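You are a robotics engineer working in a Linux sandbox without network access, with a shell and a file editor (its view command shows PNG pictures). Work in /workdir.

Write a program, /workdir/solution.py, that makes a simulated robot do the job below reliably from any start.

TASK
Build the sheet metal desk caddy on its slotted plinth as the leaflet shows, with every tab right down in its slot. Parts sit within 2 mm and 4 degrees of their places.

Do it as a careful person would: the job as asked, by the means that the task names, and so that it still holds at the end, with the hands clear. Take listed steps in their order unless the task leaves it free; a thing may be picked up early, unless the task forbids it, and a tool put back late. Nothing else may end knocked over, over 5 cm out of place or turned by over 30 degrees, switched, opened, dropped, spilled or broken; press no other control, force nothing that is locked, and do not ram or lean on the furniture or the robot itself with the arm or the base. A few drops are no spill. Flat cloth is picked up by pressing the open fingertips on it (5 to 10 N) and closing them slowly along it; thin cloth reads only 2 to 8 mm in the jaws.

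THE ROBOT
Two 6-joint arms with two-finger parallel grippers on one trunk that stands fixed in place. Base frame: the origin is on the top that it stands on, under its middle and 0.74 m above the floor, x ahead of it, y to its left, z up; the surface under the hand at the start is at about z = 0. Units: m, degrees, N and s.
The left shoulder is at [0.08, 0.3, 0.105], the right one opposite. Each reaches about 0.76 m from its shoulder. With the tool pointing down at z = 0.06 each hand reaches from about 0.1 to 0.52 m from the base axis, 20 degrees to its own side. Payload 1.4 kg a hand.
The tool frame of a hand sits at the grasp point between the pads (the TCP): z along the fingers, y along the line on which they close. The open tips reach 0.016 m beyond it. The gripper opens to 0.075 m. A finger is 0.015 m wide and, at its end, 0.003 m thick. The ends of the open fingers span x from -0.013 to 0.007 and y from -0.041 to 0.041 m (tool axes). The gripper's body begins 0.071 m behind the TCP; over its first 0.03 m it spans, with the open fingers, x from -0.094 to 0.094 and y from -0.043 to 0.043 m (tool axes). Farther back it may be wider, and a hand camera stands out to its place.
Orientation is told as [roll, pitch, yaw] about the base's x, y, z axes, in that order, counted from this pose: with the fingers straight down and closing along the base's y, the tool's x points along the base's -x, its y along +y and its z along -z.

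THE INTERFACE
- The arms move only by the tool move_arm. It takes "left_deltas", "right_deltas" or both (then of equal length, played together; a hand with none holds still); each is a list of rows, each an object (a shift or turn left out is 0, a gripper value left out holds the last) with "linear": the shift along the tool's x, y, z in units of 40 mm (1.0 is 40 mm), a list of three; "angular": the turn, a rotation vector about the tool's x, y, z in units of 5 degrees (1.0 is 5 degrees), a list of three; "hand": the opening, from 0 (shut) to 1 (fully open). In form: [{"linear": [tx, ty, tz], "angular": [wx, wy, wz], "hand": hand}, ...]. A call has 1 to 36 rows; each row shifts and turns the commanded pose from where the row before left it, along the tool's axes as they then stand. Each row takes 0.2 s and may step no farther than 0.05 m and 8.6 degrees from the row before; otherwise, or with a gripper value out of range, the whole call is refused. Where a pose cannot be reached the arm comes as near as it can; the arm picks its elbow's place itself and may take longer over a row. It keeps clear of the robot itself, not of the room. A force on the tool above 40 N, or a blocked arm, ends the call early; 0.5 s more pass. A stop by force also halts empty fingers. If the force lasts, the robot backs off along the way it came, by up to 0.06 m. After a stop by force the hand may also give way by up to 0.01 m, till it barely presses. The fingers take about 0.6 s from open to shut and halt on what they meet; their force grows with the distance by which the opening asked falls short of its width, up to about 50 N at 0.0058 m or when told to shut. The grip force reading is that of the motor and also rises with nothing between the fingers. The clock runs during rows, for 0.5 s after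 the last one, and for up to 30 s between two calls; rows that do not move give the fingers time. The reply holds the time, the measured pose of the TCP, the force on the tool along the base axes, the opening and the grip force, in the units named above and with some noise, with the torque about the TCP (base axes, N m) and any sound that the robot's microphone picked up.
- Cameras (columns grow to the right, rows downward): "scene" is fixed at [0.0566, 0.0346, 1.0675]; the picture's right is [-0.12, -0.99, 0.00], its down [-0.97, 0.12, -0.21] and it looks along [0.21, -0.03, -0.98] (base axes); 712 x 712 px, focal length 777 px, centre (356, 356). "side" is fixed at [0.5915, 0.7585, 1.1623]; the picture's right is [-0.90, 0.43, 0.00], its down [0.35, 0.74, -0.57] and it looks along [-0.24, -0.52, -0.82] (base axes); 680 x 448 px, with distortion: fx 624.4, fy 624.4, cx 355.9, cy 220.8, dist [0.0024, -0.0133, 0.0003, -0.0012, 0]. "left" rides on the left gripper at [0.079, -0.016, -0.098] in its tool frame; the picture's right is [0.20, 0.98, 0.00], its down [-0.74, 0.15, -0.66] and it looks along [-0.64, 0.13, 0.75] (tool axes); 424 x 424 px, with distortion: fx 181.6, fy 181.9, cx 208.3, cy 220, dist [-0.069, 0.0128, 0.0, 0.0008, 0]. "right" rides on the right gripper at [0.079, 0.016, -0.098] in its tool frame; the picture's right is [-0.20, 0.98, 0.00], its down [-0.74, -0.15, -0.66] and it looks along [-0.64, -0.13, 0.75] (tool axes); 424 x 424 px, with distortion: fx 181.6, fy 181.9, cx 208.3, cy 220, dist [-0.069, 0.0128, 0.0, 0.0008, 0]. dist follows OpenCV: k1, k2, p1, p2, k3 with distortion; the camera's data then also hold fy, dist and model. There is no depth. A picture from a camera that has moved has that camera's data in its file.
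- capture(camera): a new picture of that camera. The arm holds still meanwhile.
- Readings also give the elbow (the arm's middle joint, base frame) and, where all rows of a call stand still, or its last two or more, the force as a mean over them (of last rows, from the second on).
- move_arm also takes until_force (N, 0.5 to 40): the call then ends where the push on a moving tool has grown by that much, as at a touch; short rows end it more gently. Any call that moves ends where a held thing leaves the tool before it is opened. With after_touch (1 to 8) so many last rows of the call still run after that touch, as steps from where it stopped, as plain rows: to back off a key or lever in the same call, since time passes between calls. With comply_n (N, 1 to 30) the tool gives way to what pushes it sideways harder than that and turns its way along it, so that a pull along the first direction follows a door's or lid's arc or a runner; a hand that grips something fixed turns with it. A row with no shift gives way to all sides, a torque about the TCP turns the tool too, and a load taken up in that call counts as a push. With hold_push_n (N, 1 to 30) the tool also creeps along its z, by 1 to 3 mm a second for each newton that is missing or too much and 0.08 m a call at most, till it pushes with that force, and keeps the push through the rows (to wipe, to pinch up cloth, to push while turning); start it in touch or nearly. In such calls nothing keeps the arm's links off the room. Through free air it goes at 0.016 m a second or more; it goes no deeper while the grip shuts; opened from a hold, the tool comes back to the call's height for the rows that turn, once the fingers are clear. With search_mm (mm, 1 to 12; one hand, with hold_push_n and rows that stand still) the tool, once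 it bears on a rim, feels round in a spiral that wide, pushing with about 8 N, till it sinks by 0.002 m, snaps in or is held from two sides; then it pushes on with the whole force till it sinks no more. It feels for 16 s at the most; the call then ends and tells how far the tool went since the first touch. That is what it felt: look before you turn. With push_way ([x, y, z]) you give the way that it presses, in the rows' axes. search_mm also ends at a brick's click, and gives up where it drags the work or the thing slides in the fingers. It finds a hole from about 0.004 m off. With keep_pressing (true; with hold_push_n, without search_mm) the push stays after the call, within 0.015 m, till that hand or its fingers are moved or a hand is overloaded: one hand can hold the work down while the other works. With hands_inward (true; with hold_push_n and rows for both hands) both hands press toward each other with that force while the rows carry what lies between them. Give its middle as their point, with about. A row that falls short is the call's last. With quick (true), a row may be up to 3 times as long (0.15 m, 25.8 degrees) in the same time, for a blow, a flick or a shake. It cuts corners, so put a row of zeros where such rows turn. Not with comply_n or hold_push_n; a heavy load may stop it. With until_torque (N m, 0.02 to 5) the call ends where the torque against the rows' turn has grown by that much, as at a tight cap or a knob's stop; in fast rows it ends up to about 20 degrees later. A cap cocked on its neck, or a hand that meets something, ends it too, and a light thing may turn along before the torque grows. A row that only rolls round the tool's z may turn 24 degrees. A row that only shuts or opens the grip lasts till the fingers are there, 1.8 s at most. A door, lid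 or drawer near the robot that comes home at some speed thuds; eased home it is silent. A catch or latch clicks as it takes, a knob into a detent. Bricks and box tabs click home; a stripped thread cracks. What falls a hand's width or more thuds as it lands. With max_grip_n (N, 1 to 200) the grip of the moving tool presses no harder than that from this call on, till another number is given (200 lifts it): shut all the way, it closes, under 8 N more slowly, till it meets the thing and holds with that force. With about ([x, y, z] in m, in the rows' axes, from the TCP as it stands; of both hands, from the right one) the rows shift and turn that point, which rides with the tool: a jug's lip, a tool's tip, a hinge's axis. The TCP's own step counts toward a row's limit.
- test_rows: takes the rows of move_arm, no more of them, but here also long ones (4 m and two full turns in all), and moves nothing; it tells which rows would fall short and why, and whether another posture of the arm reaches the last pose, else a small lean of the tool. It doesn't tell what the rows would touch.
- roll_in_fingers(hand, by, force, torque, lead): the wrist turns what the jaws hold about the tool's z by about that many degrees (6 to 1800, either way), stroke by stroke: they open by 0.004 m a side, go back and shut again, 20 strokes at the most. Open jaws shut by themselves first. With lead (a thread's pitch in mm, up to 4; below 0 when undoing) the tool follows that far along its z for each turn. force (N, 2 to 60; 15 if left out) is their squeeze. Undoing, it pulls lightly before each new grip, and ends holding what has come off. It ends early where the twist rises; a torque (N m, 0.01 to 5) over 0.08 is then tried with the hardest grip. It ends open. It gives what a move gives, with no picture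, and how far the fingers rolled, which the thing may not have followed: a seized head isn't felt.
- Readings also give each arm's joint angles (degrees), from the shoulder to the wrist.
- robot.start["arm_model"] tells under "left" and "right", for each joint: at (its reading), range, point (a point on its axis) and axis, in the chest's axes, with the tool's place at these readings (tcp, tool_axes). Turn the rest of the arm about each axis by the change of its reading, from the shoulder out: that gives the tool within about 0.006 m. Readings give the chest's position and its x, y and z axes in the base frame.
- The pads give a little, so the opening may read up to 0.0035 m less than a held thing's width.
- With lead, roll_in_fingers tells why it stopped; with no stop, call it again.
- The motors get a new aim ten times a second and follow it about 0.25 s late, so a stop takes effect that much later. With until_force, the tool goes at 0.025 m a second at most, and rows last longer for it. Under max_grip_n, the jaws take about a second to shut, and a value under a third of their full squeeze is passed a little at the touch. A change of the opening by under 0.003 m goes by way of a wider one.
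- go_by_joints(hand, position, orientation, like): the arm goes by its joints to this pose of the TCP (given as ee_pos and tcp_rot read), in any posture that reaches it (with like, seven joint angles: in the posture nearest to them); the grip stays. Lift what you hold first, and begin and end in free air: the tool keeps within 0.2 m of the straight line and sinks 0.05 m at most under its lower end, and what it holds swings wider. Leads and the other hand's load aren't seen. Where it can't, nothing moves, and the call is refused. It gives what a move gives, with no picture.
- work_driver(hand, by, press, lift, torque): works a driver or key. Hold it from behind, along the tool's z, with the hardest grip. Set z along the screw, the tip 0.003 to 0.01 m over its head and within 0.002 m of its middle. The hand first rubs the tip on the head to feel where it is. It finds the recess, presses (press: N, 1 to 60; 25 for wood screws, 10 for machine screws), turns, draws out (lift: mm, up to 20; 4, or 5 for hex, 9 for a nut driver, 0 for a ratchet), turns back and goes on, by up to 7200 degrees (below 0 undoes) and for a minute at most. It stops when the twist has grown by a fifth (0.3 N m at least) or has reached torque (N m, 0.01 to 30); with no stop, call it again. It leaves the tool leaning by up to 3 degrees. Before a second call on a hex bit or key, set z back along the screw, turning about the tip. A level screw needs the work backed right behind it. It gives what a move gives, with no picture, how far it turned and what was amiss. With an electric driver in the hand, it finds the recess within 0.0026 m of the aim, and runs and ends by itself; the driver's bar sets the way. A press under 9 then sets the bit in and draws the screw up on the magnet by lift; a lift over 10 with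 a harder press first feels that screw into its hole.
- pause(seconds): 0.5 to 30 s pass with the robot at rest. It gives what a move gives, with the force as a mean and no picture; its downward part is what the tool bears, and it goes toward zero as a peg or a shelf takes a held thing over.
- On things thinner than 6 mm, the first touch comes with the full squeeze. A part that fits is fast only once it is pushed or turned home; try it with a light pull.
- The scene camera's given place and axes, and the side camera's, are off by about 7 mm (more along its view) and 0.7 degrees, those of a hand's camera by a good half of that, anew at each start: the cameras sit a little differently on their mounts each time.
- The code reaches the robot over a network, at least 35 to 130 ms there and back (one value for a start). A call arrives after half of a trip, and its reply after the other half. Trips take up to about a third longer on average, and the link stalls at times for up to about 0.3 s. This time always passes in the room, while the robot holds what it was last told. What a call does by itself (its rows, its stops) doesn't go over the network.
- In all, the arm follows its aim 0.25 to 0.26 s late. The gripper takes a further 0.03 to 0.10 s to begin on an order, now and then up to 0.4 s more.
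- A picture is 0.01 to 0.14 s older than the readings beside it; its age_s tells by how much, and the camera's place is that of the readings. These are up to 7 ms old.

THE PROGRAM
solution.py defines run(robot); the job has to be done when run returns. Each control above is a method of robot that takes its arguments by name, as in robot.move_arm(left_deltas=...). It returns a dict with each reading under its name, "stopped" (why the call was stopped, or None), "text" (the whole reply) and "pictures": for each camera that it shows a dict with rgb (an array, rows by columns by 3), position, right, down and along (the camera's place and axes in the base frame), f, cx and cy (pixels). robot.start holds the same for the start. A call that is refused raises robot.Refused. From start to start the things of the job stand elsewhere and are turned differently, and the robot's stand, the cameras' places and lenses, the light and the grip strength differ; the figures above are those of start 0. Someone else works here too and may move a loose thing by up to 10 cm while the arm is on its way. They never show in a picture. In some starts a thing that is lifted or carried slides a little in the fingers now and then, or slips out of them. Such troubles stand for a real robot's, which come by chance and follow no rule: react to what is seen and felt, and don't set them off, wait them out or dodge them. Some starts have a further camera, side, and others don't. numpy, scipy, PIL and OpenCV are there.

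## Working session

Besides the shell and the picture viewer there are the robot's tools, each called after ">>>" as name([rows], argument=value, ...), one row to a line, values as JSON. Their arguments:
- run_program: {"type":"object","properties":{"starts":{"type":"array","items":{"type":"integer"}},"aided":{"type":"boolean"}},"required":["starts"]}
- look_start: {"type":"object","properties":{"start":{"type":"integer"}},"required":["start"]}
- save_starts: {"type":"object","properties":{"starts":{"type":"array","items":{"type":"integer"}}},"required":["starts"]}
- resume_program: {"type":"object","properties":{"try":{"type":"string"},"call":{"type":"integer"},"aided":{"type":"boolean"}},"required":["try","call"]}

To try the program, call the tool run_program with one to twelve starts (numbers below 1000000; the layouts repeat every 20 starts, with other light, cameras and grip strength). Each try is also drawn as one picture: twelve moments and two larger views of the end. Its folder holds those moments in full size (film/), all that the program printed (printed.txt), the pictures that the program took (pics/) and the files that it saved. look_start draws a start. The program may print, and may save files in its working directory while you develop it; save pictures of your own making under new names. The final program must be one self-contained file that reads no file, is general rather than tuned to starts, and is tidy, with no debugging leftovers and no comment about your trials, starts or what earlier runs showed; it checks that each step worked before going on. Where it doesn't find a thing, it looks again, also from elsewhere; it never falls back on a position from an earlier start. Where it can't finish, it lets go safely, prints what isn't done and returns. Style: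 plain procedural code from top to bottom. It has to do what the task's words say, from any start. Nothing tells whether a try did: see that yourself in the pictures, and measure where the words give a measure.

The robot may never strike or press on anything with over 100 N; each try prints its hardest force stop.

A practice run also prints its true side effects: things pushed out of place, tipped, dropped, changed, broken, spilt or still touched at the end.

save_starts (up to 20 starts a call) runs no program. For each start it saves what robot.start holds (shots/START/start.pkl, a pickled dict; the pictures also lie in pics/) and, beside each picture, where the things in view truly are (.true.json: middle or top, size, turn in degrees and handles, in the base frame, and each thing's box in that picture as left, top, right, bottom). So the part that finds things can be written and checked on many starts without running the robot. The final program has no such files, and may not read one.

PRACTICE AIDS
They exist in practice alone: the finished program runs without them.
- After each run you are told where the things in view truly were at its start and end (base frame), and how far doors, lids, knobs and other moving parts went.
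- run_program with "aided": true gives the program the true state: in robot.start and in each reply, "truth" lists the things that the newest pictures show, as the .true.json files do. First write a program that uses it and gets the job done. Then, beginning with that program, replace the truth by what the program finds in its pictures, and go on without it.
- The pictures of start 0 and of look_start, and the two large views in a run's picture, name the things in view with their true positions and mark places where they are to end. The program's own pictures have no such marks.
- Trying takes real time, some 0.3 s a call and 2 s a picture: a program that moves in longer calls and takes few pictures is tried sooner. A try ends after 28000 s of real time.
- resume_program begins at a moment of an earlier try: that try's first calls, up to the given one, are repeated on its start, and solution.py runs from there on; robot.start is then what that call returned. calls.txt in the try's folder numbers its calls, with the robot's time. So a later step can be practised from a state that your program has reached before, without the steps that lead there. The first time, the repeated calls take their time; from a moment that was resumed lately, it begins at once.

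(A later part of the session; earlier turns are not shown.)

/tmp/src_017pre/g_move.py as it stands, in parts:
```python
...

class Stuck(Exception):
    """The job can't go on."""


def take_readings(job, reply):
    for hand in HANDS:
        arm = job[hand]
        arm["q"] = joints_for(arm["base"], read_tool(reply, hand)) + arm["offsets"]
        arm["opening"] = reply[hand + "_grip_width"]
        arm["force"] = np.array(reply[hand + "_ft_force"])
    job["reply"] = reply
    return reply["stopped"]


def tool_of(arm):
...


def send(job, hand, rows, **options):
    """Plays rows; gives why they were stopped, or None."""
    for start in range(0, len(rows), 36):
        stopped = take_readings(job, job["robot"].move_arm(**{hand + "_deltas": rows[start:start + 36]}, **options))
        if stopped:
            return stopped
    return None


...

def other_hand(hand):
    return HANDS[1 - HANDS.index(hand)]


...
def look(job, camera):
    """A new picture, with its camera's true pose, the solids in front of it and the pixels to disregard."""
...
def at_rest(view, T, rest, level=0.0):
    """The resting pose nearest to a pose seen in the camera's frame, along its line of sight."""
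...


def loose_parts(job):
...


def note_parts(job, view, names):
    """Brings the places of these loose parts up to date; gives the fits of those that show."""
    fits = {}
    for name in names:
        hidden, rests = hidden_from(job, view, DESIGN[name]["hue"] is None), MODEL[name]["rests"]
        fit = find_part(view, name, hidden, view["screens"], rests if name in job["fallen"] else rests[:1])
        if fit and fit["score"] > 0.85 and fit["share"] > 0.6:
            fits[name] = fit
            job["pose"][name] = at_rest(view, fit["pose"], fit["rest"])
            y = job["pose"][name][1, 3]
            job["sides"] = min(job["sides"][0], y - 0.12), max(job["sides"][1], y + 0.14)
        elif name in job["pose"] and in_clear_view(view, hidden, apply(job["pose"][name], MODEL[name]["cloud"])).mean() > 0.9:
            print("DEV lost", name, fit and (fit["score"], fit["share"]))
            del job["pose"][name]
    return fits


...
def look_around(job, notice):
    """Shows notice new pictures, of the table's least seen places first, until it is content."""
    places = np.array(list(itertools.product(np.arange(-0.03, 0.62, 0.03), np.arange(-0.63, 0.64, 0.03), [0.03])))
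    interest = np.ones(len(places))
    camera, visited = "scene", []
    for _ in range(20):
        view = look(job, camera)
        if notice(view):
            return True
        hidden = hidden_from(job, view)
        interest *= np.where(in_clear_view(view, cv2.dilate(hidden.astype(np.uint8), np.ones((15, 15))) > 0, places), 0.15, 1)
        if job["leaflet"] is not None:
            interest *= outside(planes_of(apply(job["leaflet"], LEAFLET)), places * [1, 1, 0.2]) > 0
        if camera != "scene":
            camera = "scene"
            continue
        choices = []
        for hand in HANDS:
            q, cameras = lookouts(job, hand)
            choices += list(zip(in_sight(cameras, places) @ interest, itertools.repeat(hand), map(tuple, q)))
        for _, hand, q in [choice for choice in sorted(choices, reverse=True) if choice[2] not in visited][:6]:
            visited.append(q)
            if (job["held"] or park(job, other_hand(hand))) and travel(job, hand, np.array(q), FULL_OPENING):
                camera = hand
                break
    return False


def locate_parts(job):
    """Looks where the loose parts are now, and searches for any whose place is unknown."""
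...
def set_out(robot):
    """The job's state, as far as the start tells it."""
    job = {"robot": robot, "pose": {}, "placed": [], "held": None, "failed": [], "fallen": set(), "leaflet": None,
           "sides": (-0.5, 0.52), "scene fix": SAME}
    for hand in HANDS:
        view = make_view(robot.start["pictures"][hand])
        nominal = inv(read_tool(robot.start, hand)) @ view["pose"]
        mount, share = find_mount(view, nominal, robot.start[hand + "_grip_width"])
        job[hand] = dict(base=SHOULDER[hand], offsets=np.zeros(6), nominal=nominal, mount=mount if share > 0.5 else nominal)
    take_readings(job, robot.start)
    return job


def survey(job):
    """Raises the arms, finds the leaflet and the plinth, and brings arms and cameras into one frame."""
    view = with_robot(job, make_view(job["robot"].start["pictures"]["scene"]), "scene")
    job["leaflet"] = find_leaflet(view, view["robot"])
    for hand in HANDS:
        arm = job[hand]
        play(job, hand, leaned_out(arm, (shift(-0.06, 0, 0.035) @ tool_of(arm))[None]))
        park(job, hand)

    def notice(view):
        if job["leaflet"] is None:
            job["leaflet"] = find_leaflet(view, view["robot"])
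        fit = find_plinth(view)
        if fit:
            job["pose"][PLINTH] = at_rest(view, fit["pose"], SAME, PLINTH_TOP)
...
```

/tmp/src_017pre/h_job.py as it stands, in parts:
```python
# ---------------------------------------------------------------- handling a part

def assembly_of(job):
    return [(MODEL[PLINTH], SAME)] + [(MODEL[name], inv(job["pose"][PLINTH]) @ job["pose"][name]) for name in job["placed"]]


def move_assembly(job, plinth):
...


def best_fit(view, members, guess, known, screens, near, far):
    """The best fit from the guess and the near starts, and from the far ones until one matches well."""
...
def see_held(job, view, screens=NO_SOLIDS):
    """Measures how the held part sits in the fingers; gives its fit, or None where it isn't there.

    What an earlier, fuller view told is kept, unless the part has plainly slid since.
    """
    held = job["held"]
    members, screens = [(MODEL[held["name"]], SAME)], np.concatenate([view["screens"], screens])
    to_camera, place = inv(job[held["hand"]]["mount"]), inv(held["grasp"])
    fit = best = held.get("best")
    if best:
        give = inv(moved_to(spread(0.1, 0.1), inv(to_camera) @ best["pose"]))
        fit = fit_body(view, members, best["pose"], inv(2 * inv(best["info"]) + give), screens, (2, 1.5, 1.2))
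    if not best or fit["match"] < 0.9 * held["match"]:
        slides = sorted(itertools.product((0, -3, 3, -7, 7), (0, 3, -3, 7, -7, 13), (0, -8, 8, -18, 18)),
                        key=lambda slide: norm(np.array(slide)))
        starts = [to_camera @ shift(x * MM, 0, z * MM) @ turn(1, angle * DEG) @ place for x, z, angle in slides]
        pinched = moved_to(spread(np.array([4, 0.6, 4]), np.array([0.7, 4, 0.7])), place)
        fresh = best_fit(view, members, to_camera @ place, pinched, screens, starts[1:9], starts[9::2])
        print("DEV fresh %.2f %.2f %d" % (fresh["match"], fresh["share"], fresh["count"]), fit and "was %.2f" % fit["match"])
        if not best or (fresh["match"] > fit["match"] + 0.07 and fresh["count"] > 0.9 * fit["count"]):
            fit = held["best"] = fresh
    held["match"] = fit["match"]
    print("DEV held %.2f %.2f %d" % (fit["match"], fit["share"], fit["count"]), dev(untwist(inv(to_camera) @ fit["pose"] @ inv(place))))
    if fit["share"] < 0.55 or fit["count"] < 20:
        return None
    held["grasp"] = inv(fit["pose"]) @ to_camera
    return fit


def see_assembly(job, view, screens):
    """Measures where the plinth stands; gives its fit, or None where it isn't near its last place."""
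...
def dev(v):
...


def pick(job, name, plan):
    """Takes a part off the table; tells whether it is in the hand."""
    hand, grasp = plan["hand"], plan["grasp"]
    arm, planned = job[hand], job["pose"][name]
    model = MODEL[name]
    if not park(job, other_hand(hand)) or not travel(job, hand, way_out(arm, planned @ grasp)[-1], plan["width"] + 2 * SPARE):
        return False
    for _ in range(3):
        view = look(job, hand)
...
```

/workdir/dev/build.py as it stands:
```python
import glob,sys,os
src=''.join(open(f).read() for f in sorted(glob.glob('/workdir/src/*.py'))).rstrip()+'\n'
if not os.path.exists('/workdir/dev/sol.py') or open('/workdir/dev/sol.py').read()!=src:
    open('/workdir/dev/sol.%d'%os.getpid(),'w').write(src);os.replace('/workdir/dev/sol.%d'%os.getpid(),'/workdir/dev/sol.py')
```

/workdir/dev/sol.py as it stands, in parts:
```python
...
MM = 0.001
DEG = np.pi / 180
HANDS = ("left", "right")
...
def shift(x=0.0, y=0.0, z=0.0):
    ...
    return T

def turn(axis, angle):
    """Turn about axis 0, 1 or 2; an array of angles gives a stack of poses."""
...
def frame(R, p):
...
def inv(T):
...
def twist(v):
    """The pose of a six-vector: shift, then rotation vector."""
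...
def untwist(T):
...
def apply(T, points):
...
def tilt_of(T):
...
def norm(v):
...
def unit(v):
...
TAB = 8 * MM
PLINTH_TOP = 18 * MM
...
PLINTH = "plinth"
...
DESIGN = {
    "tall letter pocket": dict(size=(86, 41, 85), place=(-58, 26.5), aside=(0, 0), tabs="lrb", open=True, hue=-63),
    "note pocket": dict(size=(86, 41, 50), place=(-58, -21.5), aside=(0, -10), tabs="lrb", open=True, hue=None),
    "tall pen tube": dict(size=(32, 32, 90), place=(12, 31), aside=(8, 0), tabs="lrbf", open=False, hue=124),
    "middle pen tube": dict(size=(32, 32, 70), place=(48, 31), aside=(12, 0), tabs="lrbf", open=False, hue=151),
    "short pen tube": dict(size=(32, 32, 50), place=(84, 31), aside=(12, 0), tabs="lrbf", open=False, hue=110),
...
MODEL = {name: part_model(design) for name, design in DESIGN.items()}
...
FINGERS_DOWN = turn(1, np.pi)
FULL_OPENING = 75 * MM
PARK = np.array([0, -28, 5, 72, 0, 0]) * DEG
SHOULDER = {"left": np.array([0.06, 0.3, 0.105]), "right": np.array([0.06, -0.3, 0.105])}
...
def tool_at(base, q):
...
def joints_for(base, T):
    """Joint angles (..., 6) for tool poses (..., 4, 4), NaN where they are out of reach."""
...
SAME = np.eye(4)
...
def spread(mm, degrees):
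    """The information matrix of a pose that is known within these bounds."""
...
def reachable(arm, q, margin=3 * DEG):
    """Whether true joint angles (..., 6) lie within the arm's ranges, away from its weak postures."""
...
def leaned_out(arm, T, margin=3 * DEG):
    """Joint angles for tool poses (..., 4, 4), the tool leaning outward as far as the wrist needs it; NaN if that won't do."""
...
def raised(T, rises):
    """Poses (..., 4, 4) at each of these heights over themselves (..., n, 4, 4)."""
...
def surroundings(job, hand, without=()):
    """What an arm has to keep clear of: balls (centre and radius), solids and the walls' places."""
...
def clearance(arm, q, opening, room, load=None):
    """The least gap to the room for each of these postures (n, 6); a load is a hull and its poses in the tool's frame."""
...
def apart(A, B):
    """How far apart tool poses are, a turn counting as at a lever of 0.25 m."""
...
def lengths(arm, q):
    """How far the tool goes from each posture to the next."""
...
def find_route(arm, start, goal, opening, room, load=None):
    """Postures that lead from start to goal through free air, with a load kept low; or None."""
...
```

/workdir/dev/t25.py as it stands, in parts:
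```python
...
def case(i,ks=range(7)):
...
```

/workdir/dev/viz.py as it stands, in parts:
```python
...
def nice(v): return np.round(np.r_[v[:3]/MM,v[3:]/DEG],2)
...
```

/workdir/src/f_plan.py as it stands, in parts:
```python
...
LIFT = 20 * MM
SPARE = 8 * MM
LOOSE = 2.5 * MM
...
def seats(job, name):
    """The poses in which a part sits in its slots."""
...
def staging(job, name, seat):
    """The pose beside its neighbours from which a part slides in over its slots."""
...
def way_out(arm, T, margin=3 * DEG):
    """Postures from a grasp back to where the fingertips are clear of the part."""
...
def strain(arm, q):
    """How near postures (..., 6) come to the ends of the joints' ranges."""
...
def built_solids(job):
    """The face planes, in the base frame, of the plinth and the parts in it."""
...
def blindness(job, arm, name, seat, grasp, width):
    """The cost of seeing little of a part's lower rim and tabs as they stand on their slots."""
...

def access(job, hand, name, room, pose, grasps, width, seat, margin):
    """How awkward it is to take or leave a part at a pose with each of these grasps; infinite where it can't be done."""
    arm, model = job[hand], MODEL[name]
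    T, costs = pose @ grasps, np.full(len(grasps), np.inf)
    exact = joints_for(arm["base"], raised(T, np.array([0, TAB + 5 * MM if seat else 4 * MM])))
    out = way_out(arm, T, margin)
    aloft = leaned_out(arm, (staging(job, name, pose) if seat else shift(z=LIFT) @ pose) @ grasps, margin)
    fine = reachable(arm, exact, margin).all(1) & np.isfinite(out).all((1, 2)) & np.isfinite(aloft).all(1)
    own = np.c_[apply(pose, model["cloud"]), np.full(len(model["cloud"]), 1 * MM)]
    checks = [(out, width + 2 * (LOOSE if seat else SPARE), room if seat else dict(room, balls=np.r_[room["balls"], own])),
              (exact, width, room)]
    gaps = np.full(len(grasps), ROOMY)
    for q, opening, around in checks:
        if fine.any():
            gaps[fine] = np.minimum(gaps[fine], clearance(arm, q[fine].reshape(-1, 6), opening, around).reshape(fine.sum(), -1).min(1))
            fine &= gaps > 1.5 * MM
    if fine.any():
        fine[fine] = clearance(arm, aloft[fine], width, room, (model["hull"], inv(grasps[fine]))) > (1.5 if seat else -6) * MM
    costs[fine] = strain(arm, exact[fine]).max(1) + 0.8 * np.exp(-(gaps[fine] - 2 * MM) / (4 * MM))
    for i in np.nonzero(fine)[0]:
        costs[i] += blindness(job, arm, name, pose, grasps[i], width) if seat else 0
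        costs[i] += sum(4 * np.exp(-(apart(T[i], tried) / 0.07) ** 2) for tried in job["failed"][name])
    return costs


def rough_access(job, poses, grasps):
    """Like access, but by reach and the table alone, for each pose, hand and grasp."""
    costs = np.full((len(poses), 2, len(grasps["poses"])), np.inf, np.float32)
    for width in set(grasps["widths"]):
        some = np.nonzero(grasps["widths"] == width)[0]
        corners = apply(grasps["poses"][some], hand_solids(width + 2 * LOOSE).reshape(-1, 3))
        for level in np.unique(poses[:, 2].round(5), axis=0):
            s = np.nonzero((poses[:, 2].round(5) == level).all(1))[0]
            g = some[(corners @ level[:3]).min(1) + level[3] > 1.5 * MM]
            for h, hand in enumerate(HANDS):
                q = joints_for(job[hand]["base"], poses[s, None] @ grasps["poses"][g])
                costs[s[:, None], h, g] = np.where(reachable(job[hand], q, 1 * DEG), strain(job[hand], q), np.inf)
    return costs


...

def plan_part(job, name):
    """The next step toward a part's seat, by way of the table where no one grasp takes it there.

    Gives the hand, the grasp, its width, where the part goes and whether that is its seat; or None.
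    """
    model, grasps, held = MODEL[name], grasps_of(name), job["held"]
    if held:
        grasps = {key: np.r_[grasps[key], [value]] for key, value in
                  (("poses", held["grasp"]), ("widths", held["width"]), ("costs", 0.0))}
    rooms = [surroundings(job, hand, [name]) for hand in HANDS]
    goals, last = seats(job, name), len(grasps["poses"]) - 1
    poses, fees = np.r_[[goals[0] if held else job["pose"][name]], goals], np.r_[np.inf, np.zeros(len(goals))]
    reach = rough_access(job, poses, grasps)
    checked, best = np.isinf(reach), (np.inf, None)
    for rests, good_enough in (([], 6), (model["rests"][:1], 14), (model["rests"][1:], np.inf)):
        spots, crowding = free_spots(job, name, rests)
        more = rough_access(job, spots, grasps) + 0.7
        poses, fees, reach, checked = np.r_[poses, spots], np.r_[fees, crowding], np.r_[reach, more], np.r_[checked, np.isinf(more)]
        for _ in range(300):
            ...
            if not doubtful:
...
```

```bash
cd /workdir; python - <<'E'
s=open('/workdir/src/g_move.py').read()
a=s.index('class Stuck');b=s.index('def take_readings')
s=s[:a]+'''EMPTY = 0.45 * MM


class Setback(Exception):
    """A step didn't work, but may with another try."""


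class Stuck(Exception):
    """The job can't go on."""


'''+s[b:]
a=s.index('def send');b=s.index('def other_hand')
s=s[:a]+'''def held_by(job, hand):
    return job["held"] if job["held"] and job["held"]["hand"] == hand else None


def send(job, hand, rows, **options):
    """Plays rows and watches the hand's load; gives why they were stopped, or None."""
    stopped = None
    for start in range(0, len(rows), 36):
        stopped = take_readings(job, job["robot"].move_arm(**{hand + "_deltas": rows[start:start + 36]}, **options))
        if stopped:
            print("DEV stopped", stopped)
            take_readings(job, job["robot"].pause(seconds=0.5))
            break
    if held_by(job, hand) and job[hand]["opening"] < EMPTY:
        job["held"], job["upset"] = None, True
        print("DEV slipped at", tool_of(job[hand])[:3, 3], job["reply"]["clock"])
        rise(job, hand, 0.04)
        raise Setback("it slipped out of the fingers")
    return stopped


def play(job, hand, route, pace=0.03, opening=None, **options):
    """Moves an arm through these postures, slowly near each of them."""
    arm = job[hand]
    path = [arm["q"]]
    for goal in route:
        start, marks = path[-1], [1e-9]
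        length = 8 * lengths(arm, np.linspace(start, goal, 9)).max()
        while len(marks) == 1 or marks[-1] < length:
            marks.append(marks[-1] + min(pace, 0.012 + 0.4 * min(marks[-1], length - marks[-1])))
        path += [start + (goal - start) * mark / marks[-1] for mark in marks[1:]]
    poses = tool_at(arm["base"], np.array(path) - arm["offsets"])
    steps = [untwist(inv(a) @ b) for a, b in zip(poses, poses[1:])]
    rows = [{"linear": (step[:3] / 0.04).tolist(), "angular": (step[3:] / (5 * DEG)).tolist()} for step in steps]
    if opening is not None:
        rows[0]["hand"] = float(min(opening / FULL_OPENING, 1))
    return send(job, hand, rows, **options)


def rise(job, hand, step, **options):
    """Moves a hand straight up, or down, as far as its arm can."""
    arm = job[hand]
    q = leaned_out(arm, shift(z=step) @ tool_of(arm), -1.5 * DEG)
    return "out of reach" if np.isnan(q).any() else play(job, hand, [q], **options)


def set_jaws(job, hand, opening):
    send(job, hand, [{"hand": float(min(opening / FULL_OPENING, 1))}, {}, {}])


def short_of(arm, q):
    """How far an arm's tool is from where it would be in this posture."""
    return apart(tool_of(arm), tool_at(arm["base"], q))


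def travel(job, hand, goal, opening=None):
    """Takes an arm through free air to a posture; tells whether it got there."""
    arm, held = job[hand], held_by(job, hand)
    room = surroundings(job, hand, [job["held"]["name"]] if job["held"] else [])
    load = held and (MODEL[held["name"]]["hull"], inv(held["grasp"]))
    route = None if np.isnan(goal).any() else find_route(arm, arm["q"], goal, max(arm["opening"], opening or 0), room, load)
    if route is None:
        print("DEV no route", hand, np.degrees(goal).round())
        return False
    stopped = play(job, hand, route, opening=opening)
    print("DEV travel", hand, len(route), dev(untwist(inv(tool_at(arm["base"], goal)) @ tool_of(arm))))
    job["upset"] |= bool(stopped)
    return not stopped and short_of(arm, goal) < 0.02


def park(job, hand):
    goal = PARK + [(22 if hand == "left" else -15) * DEG, 0, 0, 0, 0, 0]
    return np.abs(job[hand]["q"] - goal).max() < 10 * DEG or travel(job, hand, goal)


'''+s[b:]
s=s.replace('''rests if name in job["fallen"] else rests[:1])''','''rests if job["upset"] else rests[:1])''')
s=s.replace('''"failed": [], "fallen": set(), "leaflet": None,
           "sides"''','''"failed": {name: [] for name in DESIGN},
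           "upset": False, "leaflet": None, "sides"''')
s=s.replace("play(job, hand, leaned_out(arm, (shift(-0.06, 0, 0.035) @ tool_of(arm))[None]))","play(job, hand, [leaned_out(arm, shift(-0.06, 0, 0.035) @ tool_of(arm))])")
s=s.replace('''(job["held"] or park(job, other_hand(hand))) and travel''','''park(job, other_hand(hand)) and travel''')
open('/workdir/src/g_move.py','w').write(s)

s=open('/workdir/src/f_plan.py').read()
a=s.index('def access');b=s.index('def rough_access')
s=s[:a]+'''def access(job, hand, name, room, pose, grasps, width, seat, margin):
    """How awkward it is to take or leave a part at a pose with each of these grasps; infinite where it can't be done."""
    arm, T, costs = job[hand], pose @ grasps, np.full(len(grasps), np.inf)
    exact = joints_for(arm["base"], raised(T, np.array([0, TAB + 5 * MM if seat else 4 * MM])))
    aloft = leaned_out(arm, (staging(job, name, pose) if seat else shift(z=LIFT) @ pose) @ grasps, margin)
    q = np.concatenate([way_out(arm, T, margin), exact[:, 1:]], 1)
    some = np.nonzero(reachable(arm, exact, margin).all(1) & np.isfinite(q).all((1, 2)) & np.isfinite(aloft).all(1))[0]
    if not len(some):
        return costs
    gaps = clearance(arm, q[some].reshape(-1, 6), width + 2 * LOOSE, room).reshape(len(some), -1).min(1)
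    loaded = clearance(arm, aloft[some], width, room, (MODEL[name]["hull"], inv(grasps[some])))
    for i, gap in zip(some, np.where(loaded > (1.5 if seat else -6) * MM, gaps, 0)):
        if gap > 1.5 * MM:
            costs[i] = (strain(arm, exact[i]).max() + np.exp(-(gap - 2 * MM) / (5 * MM))
                        + (blindness(job, arm, name, pose, grasps[i], width) if seat else 0)
                        + sum(4 * np.exp(-(apart(T[i], tried) / 0.07) ** 2) for tried in job["failed"][name]))
    return costs


'''+s[b:]
s=s.replace('def plan_part(job, name):','def plan_part(job, name, aside=False):')
s=s.replace('''    Gives the hand, the grasp, its width, where the part goes and whether that is its seat; or None.
''','''    Gives the hand, the grasp, its width, where the part goes and whether that is its seat; or None.
    With aside, the held part goes to the table in any case.
''')
s=s.replace('''    checked, best = np.isinf(reach), (np.inf, None)
''','''    if aside:
        reach[:, :, last] = np.inf
    checked, best = np.isinf(reach), (np.inf, None)
''')
open('/workdir/src/f_plan.py','w').write(s)

s=open('/workdir/src/h_job.py').read()
s=s.replace('''        if not best or (fresh["match"] > fit["match"] + 0.07 and fresh["count"] > 0.9 * fit["count"]):''','''        if not best or (fresh["match"] > fit["match"] + 0.1 and fresh["count"] > 0.9 * fit["count"]):''')
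a=s.index('def pick(')
s=s[:a]+'''def jaw_opening(job, hand, name, way, width):
    """The opening that keeps the fingers farthest from both the part and its neighbours along a way."""
    gaps, room = np.arange(LOOSE, SPARE + 0.1 * MM, 0.5 * MM), surroundings(job, hand, [name])
    free = [min(gap, clearance(job[hand], way, width + 2 * gap, room).min()) for gap in gaps]
    print("DEV gap", gaps[np.argmax(free)] / MM, max(free) / MM)
    return width + 2 * gaps[np.argmax(free)]


def pick(job, name, plan):
    """Takes a part off the table."""
    hand, grasp, width = plan["hand"], plan["grasp"], plan["width"]
    arm, planned, model = job[hand], job["pose"][name], MODEL[name]
    way = way_out(arm, planned @ grasp)
    if not (park(job, other_hand(hand)) and travel(job, hand, way[-1], jaw_opening(job, hand, name, way, width))):
        job["failed"][name].append(planned @ grasp)
        raise Setback("the hand found no way to it")
    for _ in range(3):
        view = look(job, hand)
        near = [other for other in loose_parts(job) if other in job["pose"] and norm((job["pose"][other] - planned)[:3, 3]) < 0.2]
        fit = note_parts(job, view, near).get(name)
        if not fit:
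            job["failed"][name].append(planned @ grasp)
            raise Setback("it doesn't show where it was")
        seen = min((view["pose"] @ fit["pose"] @ turn(2, k * 2 * np.pi / model["turns"]) for k in range(model["turns"])),
                   key=lambda pose: apart(pose, planned))
        print("DEV pick %.2f %.2f" % (fit["score"], fit["share"]), dev(untwist(inv(planned) @ seen)))
        way = way_out(arm, seen @ grasp, 0.5 * DEG)
        if (norm((seen - planned)[:3, 3]) > 0.015 or apart(seen, planned) > 0.06 or np.isnan(way).any()
                or clearance(arm, way, width + 2 * LOOSE, surroundings(job, hand, [name])).min() < -1 * MM):
            raise Setback("things don't stand as they did")
        if short_of(arm, way[-1]) < 7 * MM:
            break
        play(job, hand, way[-1:])
    stopped = play(job, hand, way[:2:-1]) or play(job, hand, way[2::-1], until_force=14)
    print("DEV down", dev(untwist(inv(seen @ grasp) @ tool_of(arm))))
    if short_of(arm, way[0]) > 3 * MM and not stopped:
        play(job, hand, way[:1], until_force=10)
        print("DEV down", dev(untwist(inv(seen @ grasp) @ tool_of(arm))))
    if short_of(arm, way[0]) < 7 * MM:
        set_jaws(job, hand, 0)
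        if arm["opening"] > EMPTY and abs(arm["opening"] - width) < 5 * MM:
            job["held"] = dict(name=name, hand=hand, grasp=inv(seen) @ tool_of(arm), width=width)
            job["held"]["grasp"] = grasp @ twist(untwist(inv(grasp) @ job["held"]["grasp"]) * [1, 0, 1, 0, 1, 0])
            del job["pose"][name]
            rise(job, hand, LIFT + 4 * MM)
            print("DEV lifted", arm["opening"])
            if see_held(job, look(job, hand)):
                return
            bear_down(job, hand, LIFT + 4 * MM)
            job["held"], job["pose"][name] = None, seen
        set_jaws(job, hand, max(jaw_opening(job, hand, name, way, width), arm["opening"] + 2 * LOOSE))
    play(job, hand, way[1:])
    job["failed"][name].append(seen @ grasp)
    job["upset"] = True
    raise Setback("the fingers didn't get hold of it")


def in_seat_frame(job, view, name, part):
    """A fitted part's pose in the frame of its nearest seat, as the same picture shows the plinth."""
    plinth = see_assembly(job, view, MODEL[name]["planes"] @ inv(part["pose"]))
    if not plinth:
        raise Setback("the plinth doesn't show where it was")
    move_assembly(job, at_rest(view, plinth["pose"], SAME, PLINTH_TOP))
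    poses = inv(plinth["pose"] @ inv(job["pose"][PLINTH]) @ seats(job, name)) @ part["pose"]
    return poses[np.argmax(poses[:, 0, 0])]


def sight(job):
    """The held part's pose in the frame of its seat, from a new picture."""
    held = job["held"]
    name, arm = held["name"], job[held["hand"]]
    view = look(job, held["hand"])
    part = see_held(job, view, built_solids(job) @ view["pose"])
    if not part:
        raise Setback("it doesn't show in the fingers as it did")
    pose = in_seat_frame(job, view, name, part)
    held["anchor"] = pose @ held["grasp"] @ inv(tool_of(arm))
    held["eye"] = unit((pose @ inv(part["pose"]))[:3, 3] - [0, 0, MODEL[name]["height"] / 3])
    print("DEV sight", dev(untwist(pose)), "tips", (tab_offsets(name, pose).mean(0) / MM).round(2), "F", arm["force"])
    return pose


def felt(job):
    """The held part's pose in the frame of its seat, by the readings since the last picture."""
    held = job["held"]
    return held["anchor"] @ tool_of(job[held["hand"]]) @ inv(held["grasp"])


def posture_for(job, pose):
    """The joint angles that bring the held part to a pose in the frame of its seat."""
    held = job["held"]
    q = joints_for(job[held["hand"]]["base"], inv(held["anchor"]) @ pose @ held["grasp"])
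    if np.isnan(q).any():
        raise Setback("the arm doesn't reach its seat")
    return q


def tab_offsets(name, pose):
    """How far the tabs' tips are from their places, for a pose in the seat's frame."""
    return apply(pose, MODEL[name]["tips"]) - MODEL[name]["tips"]


def is_seated(name, pose):
    """Whether a pose in the seat's frame is that of a part with every tab right down."""
    offsets = tab_offsets(name, pose)
    return np.abs(offsets[:, :2]).max() < 2.5 * MM and offsets[:, 2].max() < 2.5 * MM and tilt_of(pose) < 2.5 * DEG


def is_near(pose, mm, degrees):
    """Whether a pose in the seat's frame lies so near to straight over the slots."""
    return norm(pose[:2, 3]) < mm * MM and norm(untwist(pose)[3:]) < degrees * DEG


def bear_down(job, hand, drop, force=2.0):
    """Lowers a hand by drop, and on in short steps until it bears on something with about this force."""
    arm, stalls = job[hand], 0
    for step in [drop] + [3.5 * MM] * 12:
        before = tool_of(arm)[2, 3]
        if rise(job, hand, -step, pace=4 * MM):
            break
        stalls = stalls + 1 if before - tool_of(arm)[2, 3] < 1 * MM else 0
        print("DEV   bear %.1f sank %.1f" % (step / MM, (before - tool_of(arm)[2, 3]) / MM), arm["force"])
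        if arm["force"][2] > force + 7 or stalls > force / 2.5 + (arm["force"][2] < force):
            break


def ease_off(job, hand):
    """Takes a hand's weight off what it bears on, without lifting it."""
    arm = job[hand]
    level = tool_of(arm)[2, 3]
    for _ in range(6):
        if arm["force"][2] < 2 or tool_of(arm)[2, 3] > level + 0.4 * MM:
            break
        rise(job, hand, max(2.5, arm["force"][2] - 2) * MM)


def hover(job):
    """Brings the held part from beside its seat to just over its slots."""
    hand, pose = job["held"]["hand"], sight(job)
    if not is_near(pose, 25, 20):
        raise Setback("it isn't beside its seat")
    for tries in range(4):
        if play(job, hand, [posture_for(job, shift(z=TAB + (8 if tries == 0 else 5) * MM))], pace=5 * MM):
            break
        print("DEV hover", dev(untwist(felt(job))))
        if is_near(felt(job), 1.5, 1.5) and felt(job)[2, 3] < TAB + 9 * MM:
            break


def tap_in(job):
    """Sets the held part down on its slots, correcting each miss by sight, until it sits in them."""
    held = job["held"]
    name, hand, arm = held["name"], held["hand"], job[held["hand"]]
    # The pictures tell the slots' place only to a fraction of a millimetre; each miss rules out a little more.
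    aims = np.array(list(itertools.product(np.arange(-2, 2.1, 0.2), repeat=2))) * MM
    odds = 1 / (1 + (norm(aims + 0.35 * MM * unit(held["eye"][:2])) / (0.8 * MM)) ** 2) ** 2
    window = np.exp(-(cdist(aims, aims) / (0.8 * MM)) ** 2)
    drop = felt(job)[2, 3] - TAB + 3 * MM
    for misses in range(14):
        bear_down(job, hand, drop)
        pose = sight(job)
        for force in (5, 8, 11):
            if not is_near(pose, 8, 6) or is_seated(name, pose) or tab_offsets(name, pose)[:, 2].mean() > TAB - 2.5 * MM:
                break
            play(job, hand, [posture_for(job, shift(z=pose[2, 3] - 2 * MM))])
            bear_down(job, hand, 2 * MM, force)
            pose = sight(job)
        if is_seated(name, pose):
            print("DEV seated after", misses, "misses")
            return
        if not is_near(pose, 8, 6):
            break
        tips = tab_offsets(name, pose)
        # The tabs stand on the plinth, which settles what the picture leaves open along its line of sight.
        height = (tips[:, 2].min() + tips[:, 2].mean()) / 2
        miss = (tips.mean(0) + np.clip(TAB - height, -1.5 * MM, 1.5 * MM) * 0.7 * held["eye"] / held["eye"][2])[:2]
        odds *= 1 - 0.7 * np.exp(-(np.abs(aims - miss).max(1) / (0.5 * MM)) ** 4)
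        step = 0.7 * (aims[np.argmax(window @ odds)] - miss)
        tabs = shift(*(MODEL[name]["tips"] + tips).mean(0))
        lift = max(TAB - height, 0) + max(arm["force"][2], 0) / 0.8 * MM + 9 * MM
        q = posture_for(job, shift(*step, lift) @ tabs @ twist(np.r_[0, 0, 0, -0.6 * untwist(pose)[3:]]) @ inv(tabs) @ pose)
        print("DEV miss", (miss / MM).round(2), "step", (step / MM).round(2), "lift %.1f" % (lift / MM))
        play(job, hand, [q + SHAKE], pace=5 * MM)
        for _ in range(4):
            if felt(job)[2, 3] < max(pose[2, 3], TAB) + 2 * MM:
                rise(job, hand, 4 * MM)
        drop = felt(job)[2, 3] - max(pose[2, 3], TAB - 1 * MM) + 1 * MM
        print("DEV   up", dev(untwist(felt(job))))
        play(job, hand, [joints_for(arm["base"], shift(z=-5 * MM) @ tool_of(arm)) - SHAKE], pace=3 * MM)
    job["failed"][name].append(tool_of(arm))
    raise Setback("its tabs didn't find their slots")


def release(job):
    """Lets go of the held part where it stands, and draws the hand off it."""
    held = job["held"]
    name, hand, arm = held["name"], held["hand"], job[held["hand"]]
    ease_off(job, hand)
    way = way_out(arm, tool_of(arm), -1.5 * DEG)
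    way = np.vstack([arm["q"], way[1:][np.isfinite(way[1:, 0])]])
    job["held"], job["pose"][name] = None, tool_of(arm) @ inv(held["grasp"])
    set_jaws(job, hand, jaw_opening(job, hand, name, way, held["width"]))
    play(job, hand, way)


def check_seat(job, hand, name):
    """Makes sure by a picture that a part which the hand has just left sits in its slots."""
    view = look(job, hand)
    seat = min(seats(job, name), key=lambda pose: apart(pose, job["pose"][name]))
    screens = np.concatenate([view["screens"], built_solids(job) @ view["pose"]])
    guess = inv(view["pose"]) @ job["pose"][name]
    starts = [guess @ shift(x * MM, y * MM, z * MM) for z in (0, 4, 8) for x, y in ((0, 0), (3, 0), (-3, 0), (0, 3), (0, -3))]
    part = best_fit(view, [(MODEL[name], SAME)], guess, spread(3, 2), screens, starts[5::5], starts)
    print("DEV left %.2f %.2f %d" % (part["match"], part["share"], part["count"]))
    if part["share"] < 0.55:
        job["upset"] = True
        raise Setback("it doesn't show in its seat")
    pose = in_seat_frame(job, view, name, part)
    print("DEV check", dev(untwist(pose)), (tab_offsets(name, pose).mean(0) / MM).round(2))
    seat = min(seats(job, name), key=lambda pose: apart(pose, seat))
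    if not is_seated(name, pose):
        job["pose"][name] = seat @ pose
        raise Setback("it came out of its slots again")
    job["pose"][name] = seat
    job["placed"].append(name)


def seat_part(job, seat):
    """Carries the held part to its seat and leaves it there."""
    held = job["held"]
    name, hand, arm = held["name"], held["hand"], job[held["hand"]]
    if not travel(job, hand, leaned_out(arm, staging(job, name, seat) @ held["grasp"], 0.5 * DEG)):
        job["failed"][name].append(seat @ held["grasp"])
        raise Setback("the hand found no way to its seat")
    try:
        hover(job)
        tap_in(job)
    except Setback:
        if job["held"]:
            rise(job, hand, max(0, seat[2, 3] + LIFT + 8 * MM - (tool_of(arm) @ inv(held["grasp"]))[2, 3]))
        raise
    release(job)
    check_seat(job, hand, name)


def put_down(job, spot):
    """Stands or lays the held part on the table."""
    held = job["held"]
    name, hand, arm = held["name"], held["hand"], job[held["hand"]]
    if not travel(job, hand, leaned_out(arm, shift(z=LIFT) @ spot @ held["grasp"], 0.5 * DEG)):
        job["failed"][name].append(spot @ held["grasp"])
        raise Setback("the hand found no way to a free place")
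    see_held(job, look(job, hand))
    for height in (8 * MM, 4 * MM):
        play(job, hand, [leaned_out(arm, shift(z=height) @ spot @ held["grasp"], -1.5 * DEG)], pace=6 * MM)
    bear_down(job, hand, 6 * MM)
    job["upset"] |= tilt_of(spot) > 10 * DEG
    release(job)


def fetch(job, name):
    """Finds a part and takes it in a hand."""
    for hand in HANDS:
        park(job, hand)
    locate_parts(job)
    if name not in job["pose"]:
        raise Stuck(f"the {name} is nowhere to be seen")
    plan = plan_part(job, name)
    if not plan:
        raise Stuck(f"no grasp takes the {name} to its seat")
    print("DEV plan", name, plan["hand"], plan["width"], dev(untwist(plan["grasp"] @ FINGERS_DOWN)), plan["seat"], "t", job["reply"]["clock"])
    pick(job, name, plan)


def build_in(job, name):
    """Takes one part from wherever it is to its seat."""
    for _ in range(16):
        try:
            if not job["held"]:
                fetch(job, name)
            plan = plan_part(job, name)
            if not plan:
                raise Stuck(f"there is no place to put the {name}")
            print("DEV goes to", plan["seat"], plan["pose"][:3, 3].round(3), "%.1f" % plan["cost"])
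            if plan["seat"]:
                return seat_part(job, plan["pose"])
            put_down(job, plan["pose"])
        except Setback as reason:
            print(f"The {name}: {reason}.")
    raise Stuck(f"the {name} won't go into its seat")


def run(robot):
    job = set_out(robot)
    try:
        survey(job)
        for name in DESIGN:
            build_in(job, name)
    except Stuck as reason:
        print("Not done:", reason)
    for hand in HANDS:
        park(job, hand)
'''
s=s.replace('handling a part\n','''handling a part

# The joints that a lift leaves still are turned this far and back, so their friction always ends on one side.
SHAKE = np.array([0.6, 0, 0, 0, -0.9, 0.9]) * DEG

''',1)
open('/workdir/src/h_job.py','w').write(s)
E
python dev/build.py; cp dev/wrap.py solution.py; python - <<'E'
import sys;sys.path.insert(0,'/workdir/dev')
from viz import *
q=np.array([0,20,-10,80,0,0])*DEG
a=tool_at(SHOULDER['left'],q);b=tool_at(SHOULDER['left'],q+SHAKE)
print(a[:3,3],(b@shift(z=.05))[:3,3]-(a@shift(z=.05))[:3,3],nice(untwist(inv(a)@b)))
E
```

```text
[0.378 0.3   0.129] [0.    0.001 0.   ] [-0.01  1.41 -0.01  0.9  -0.01  0.3 ]
```

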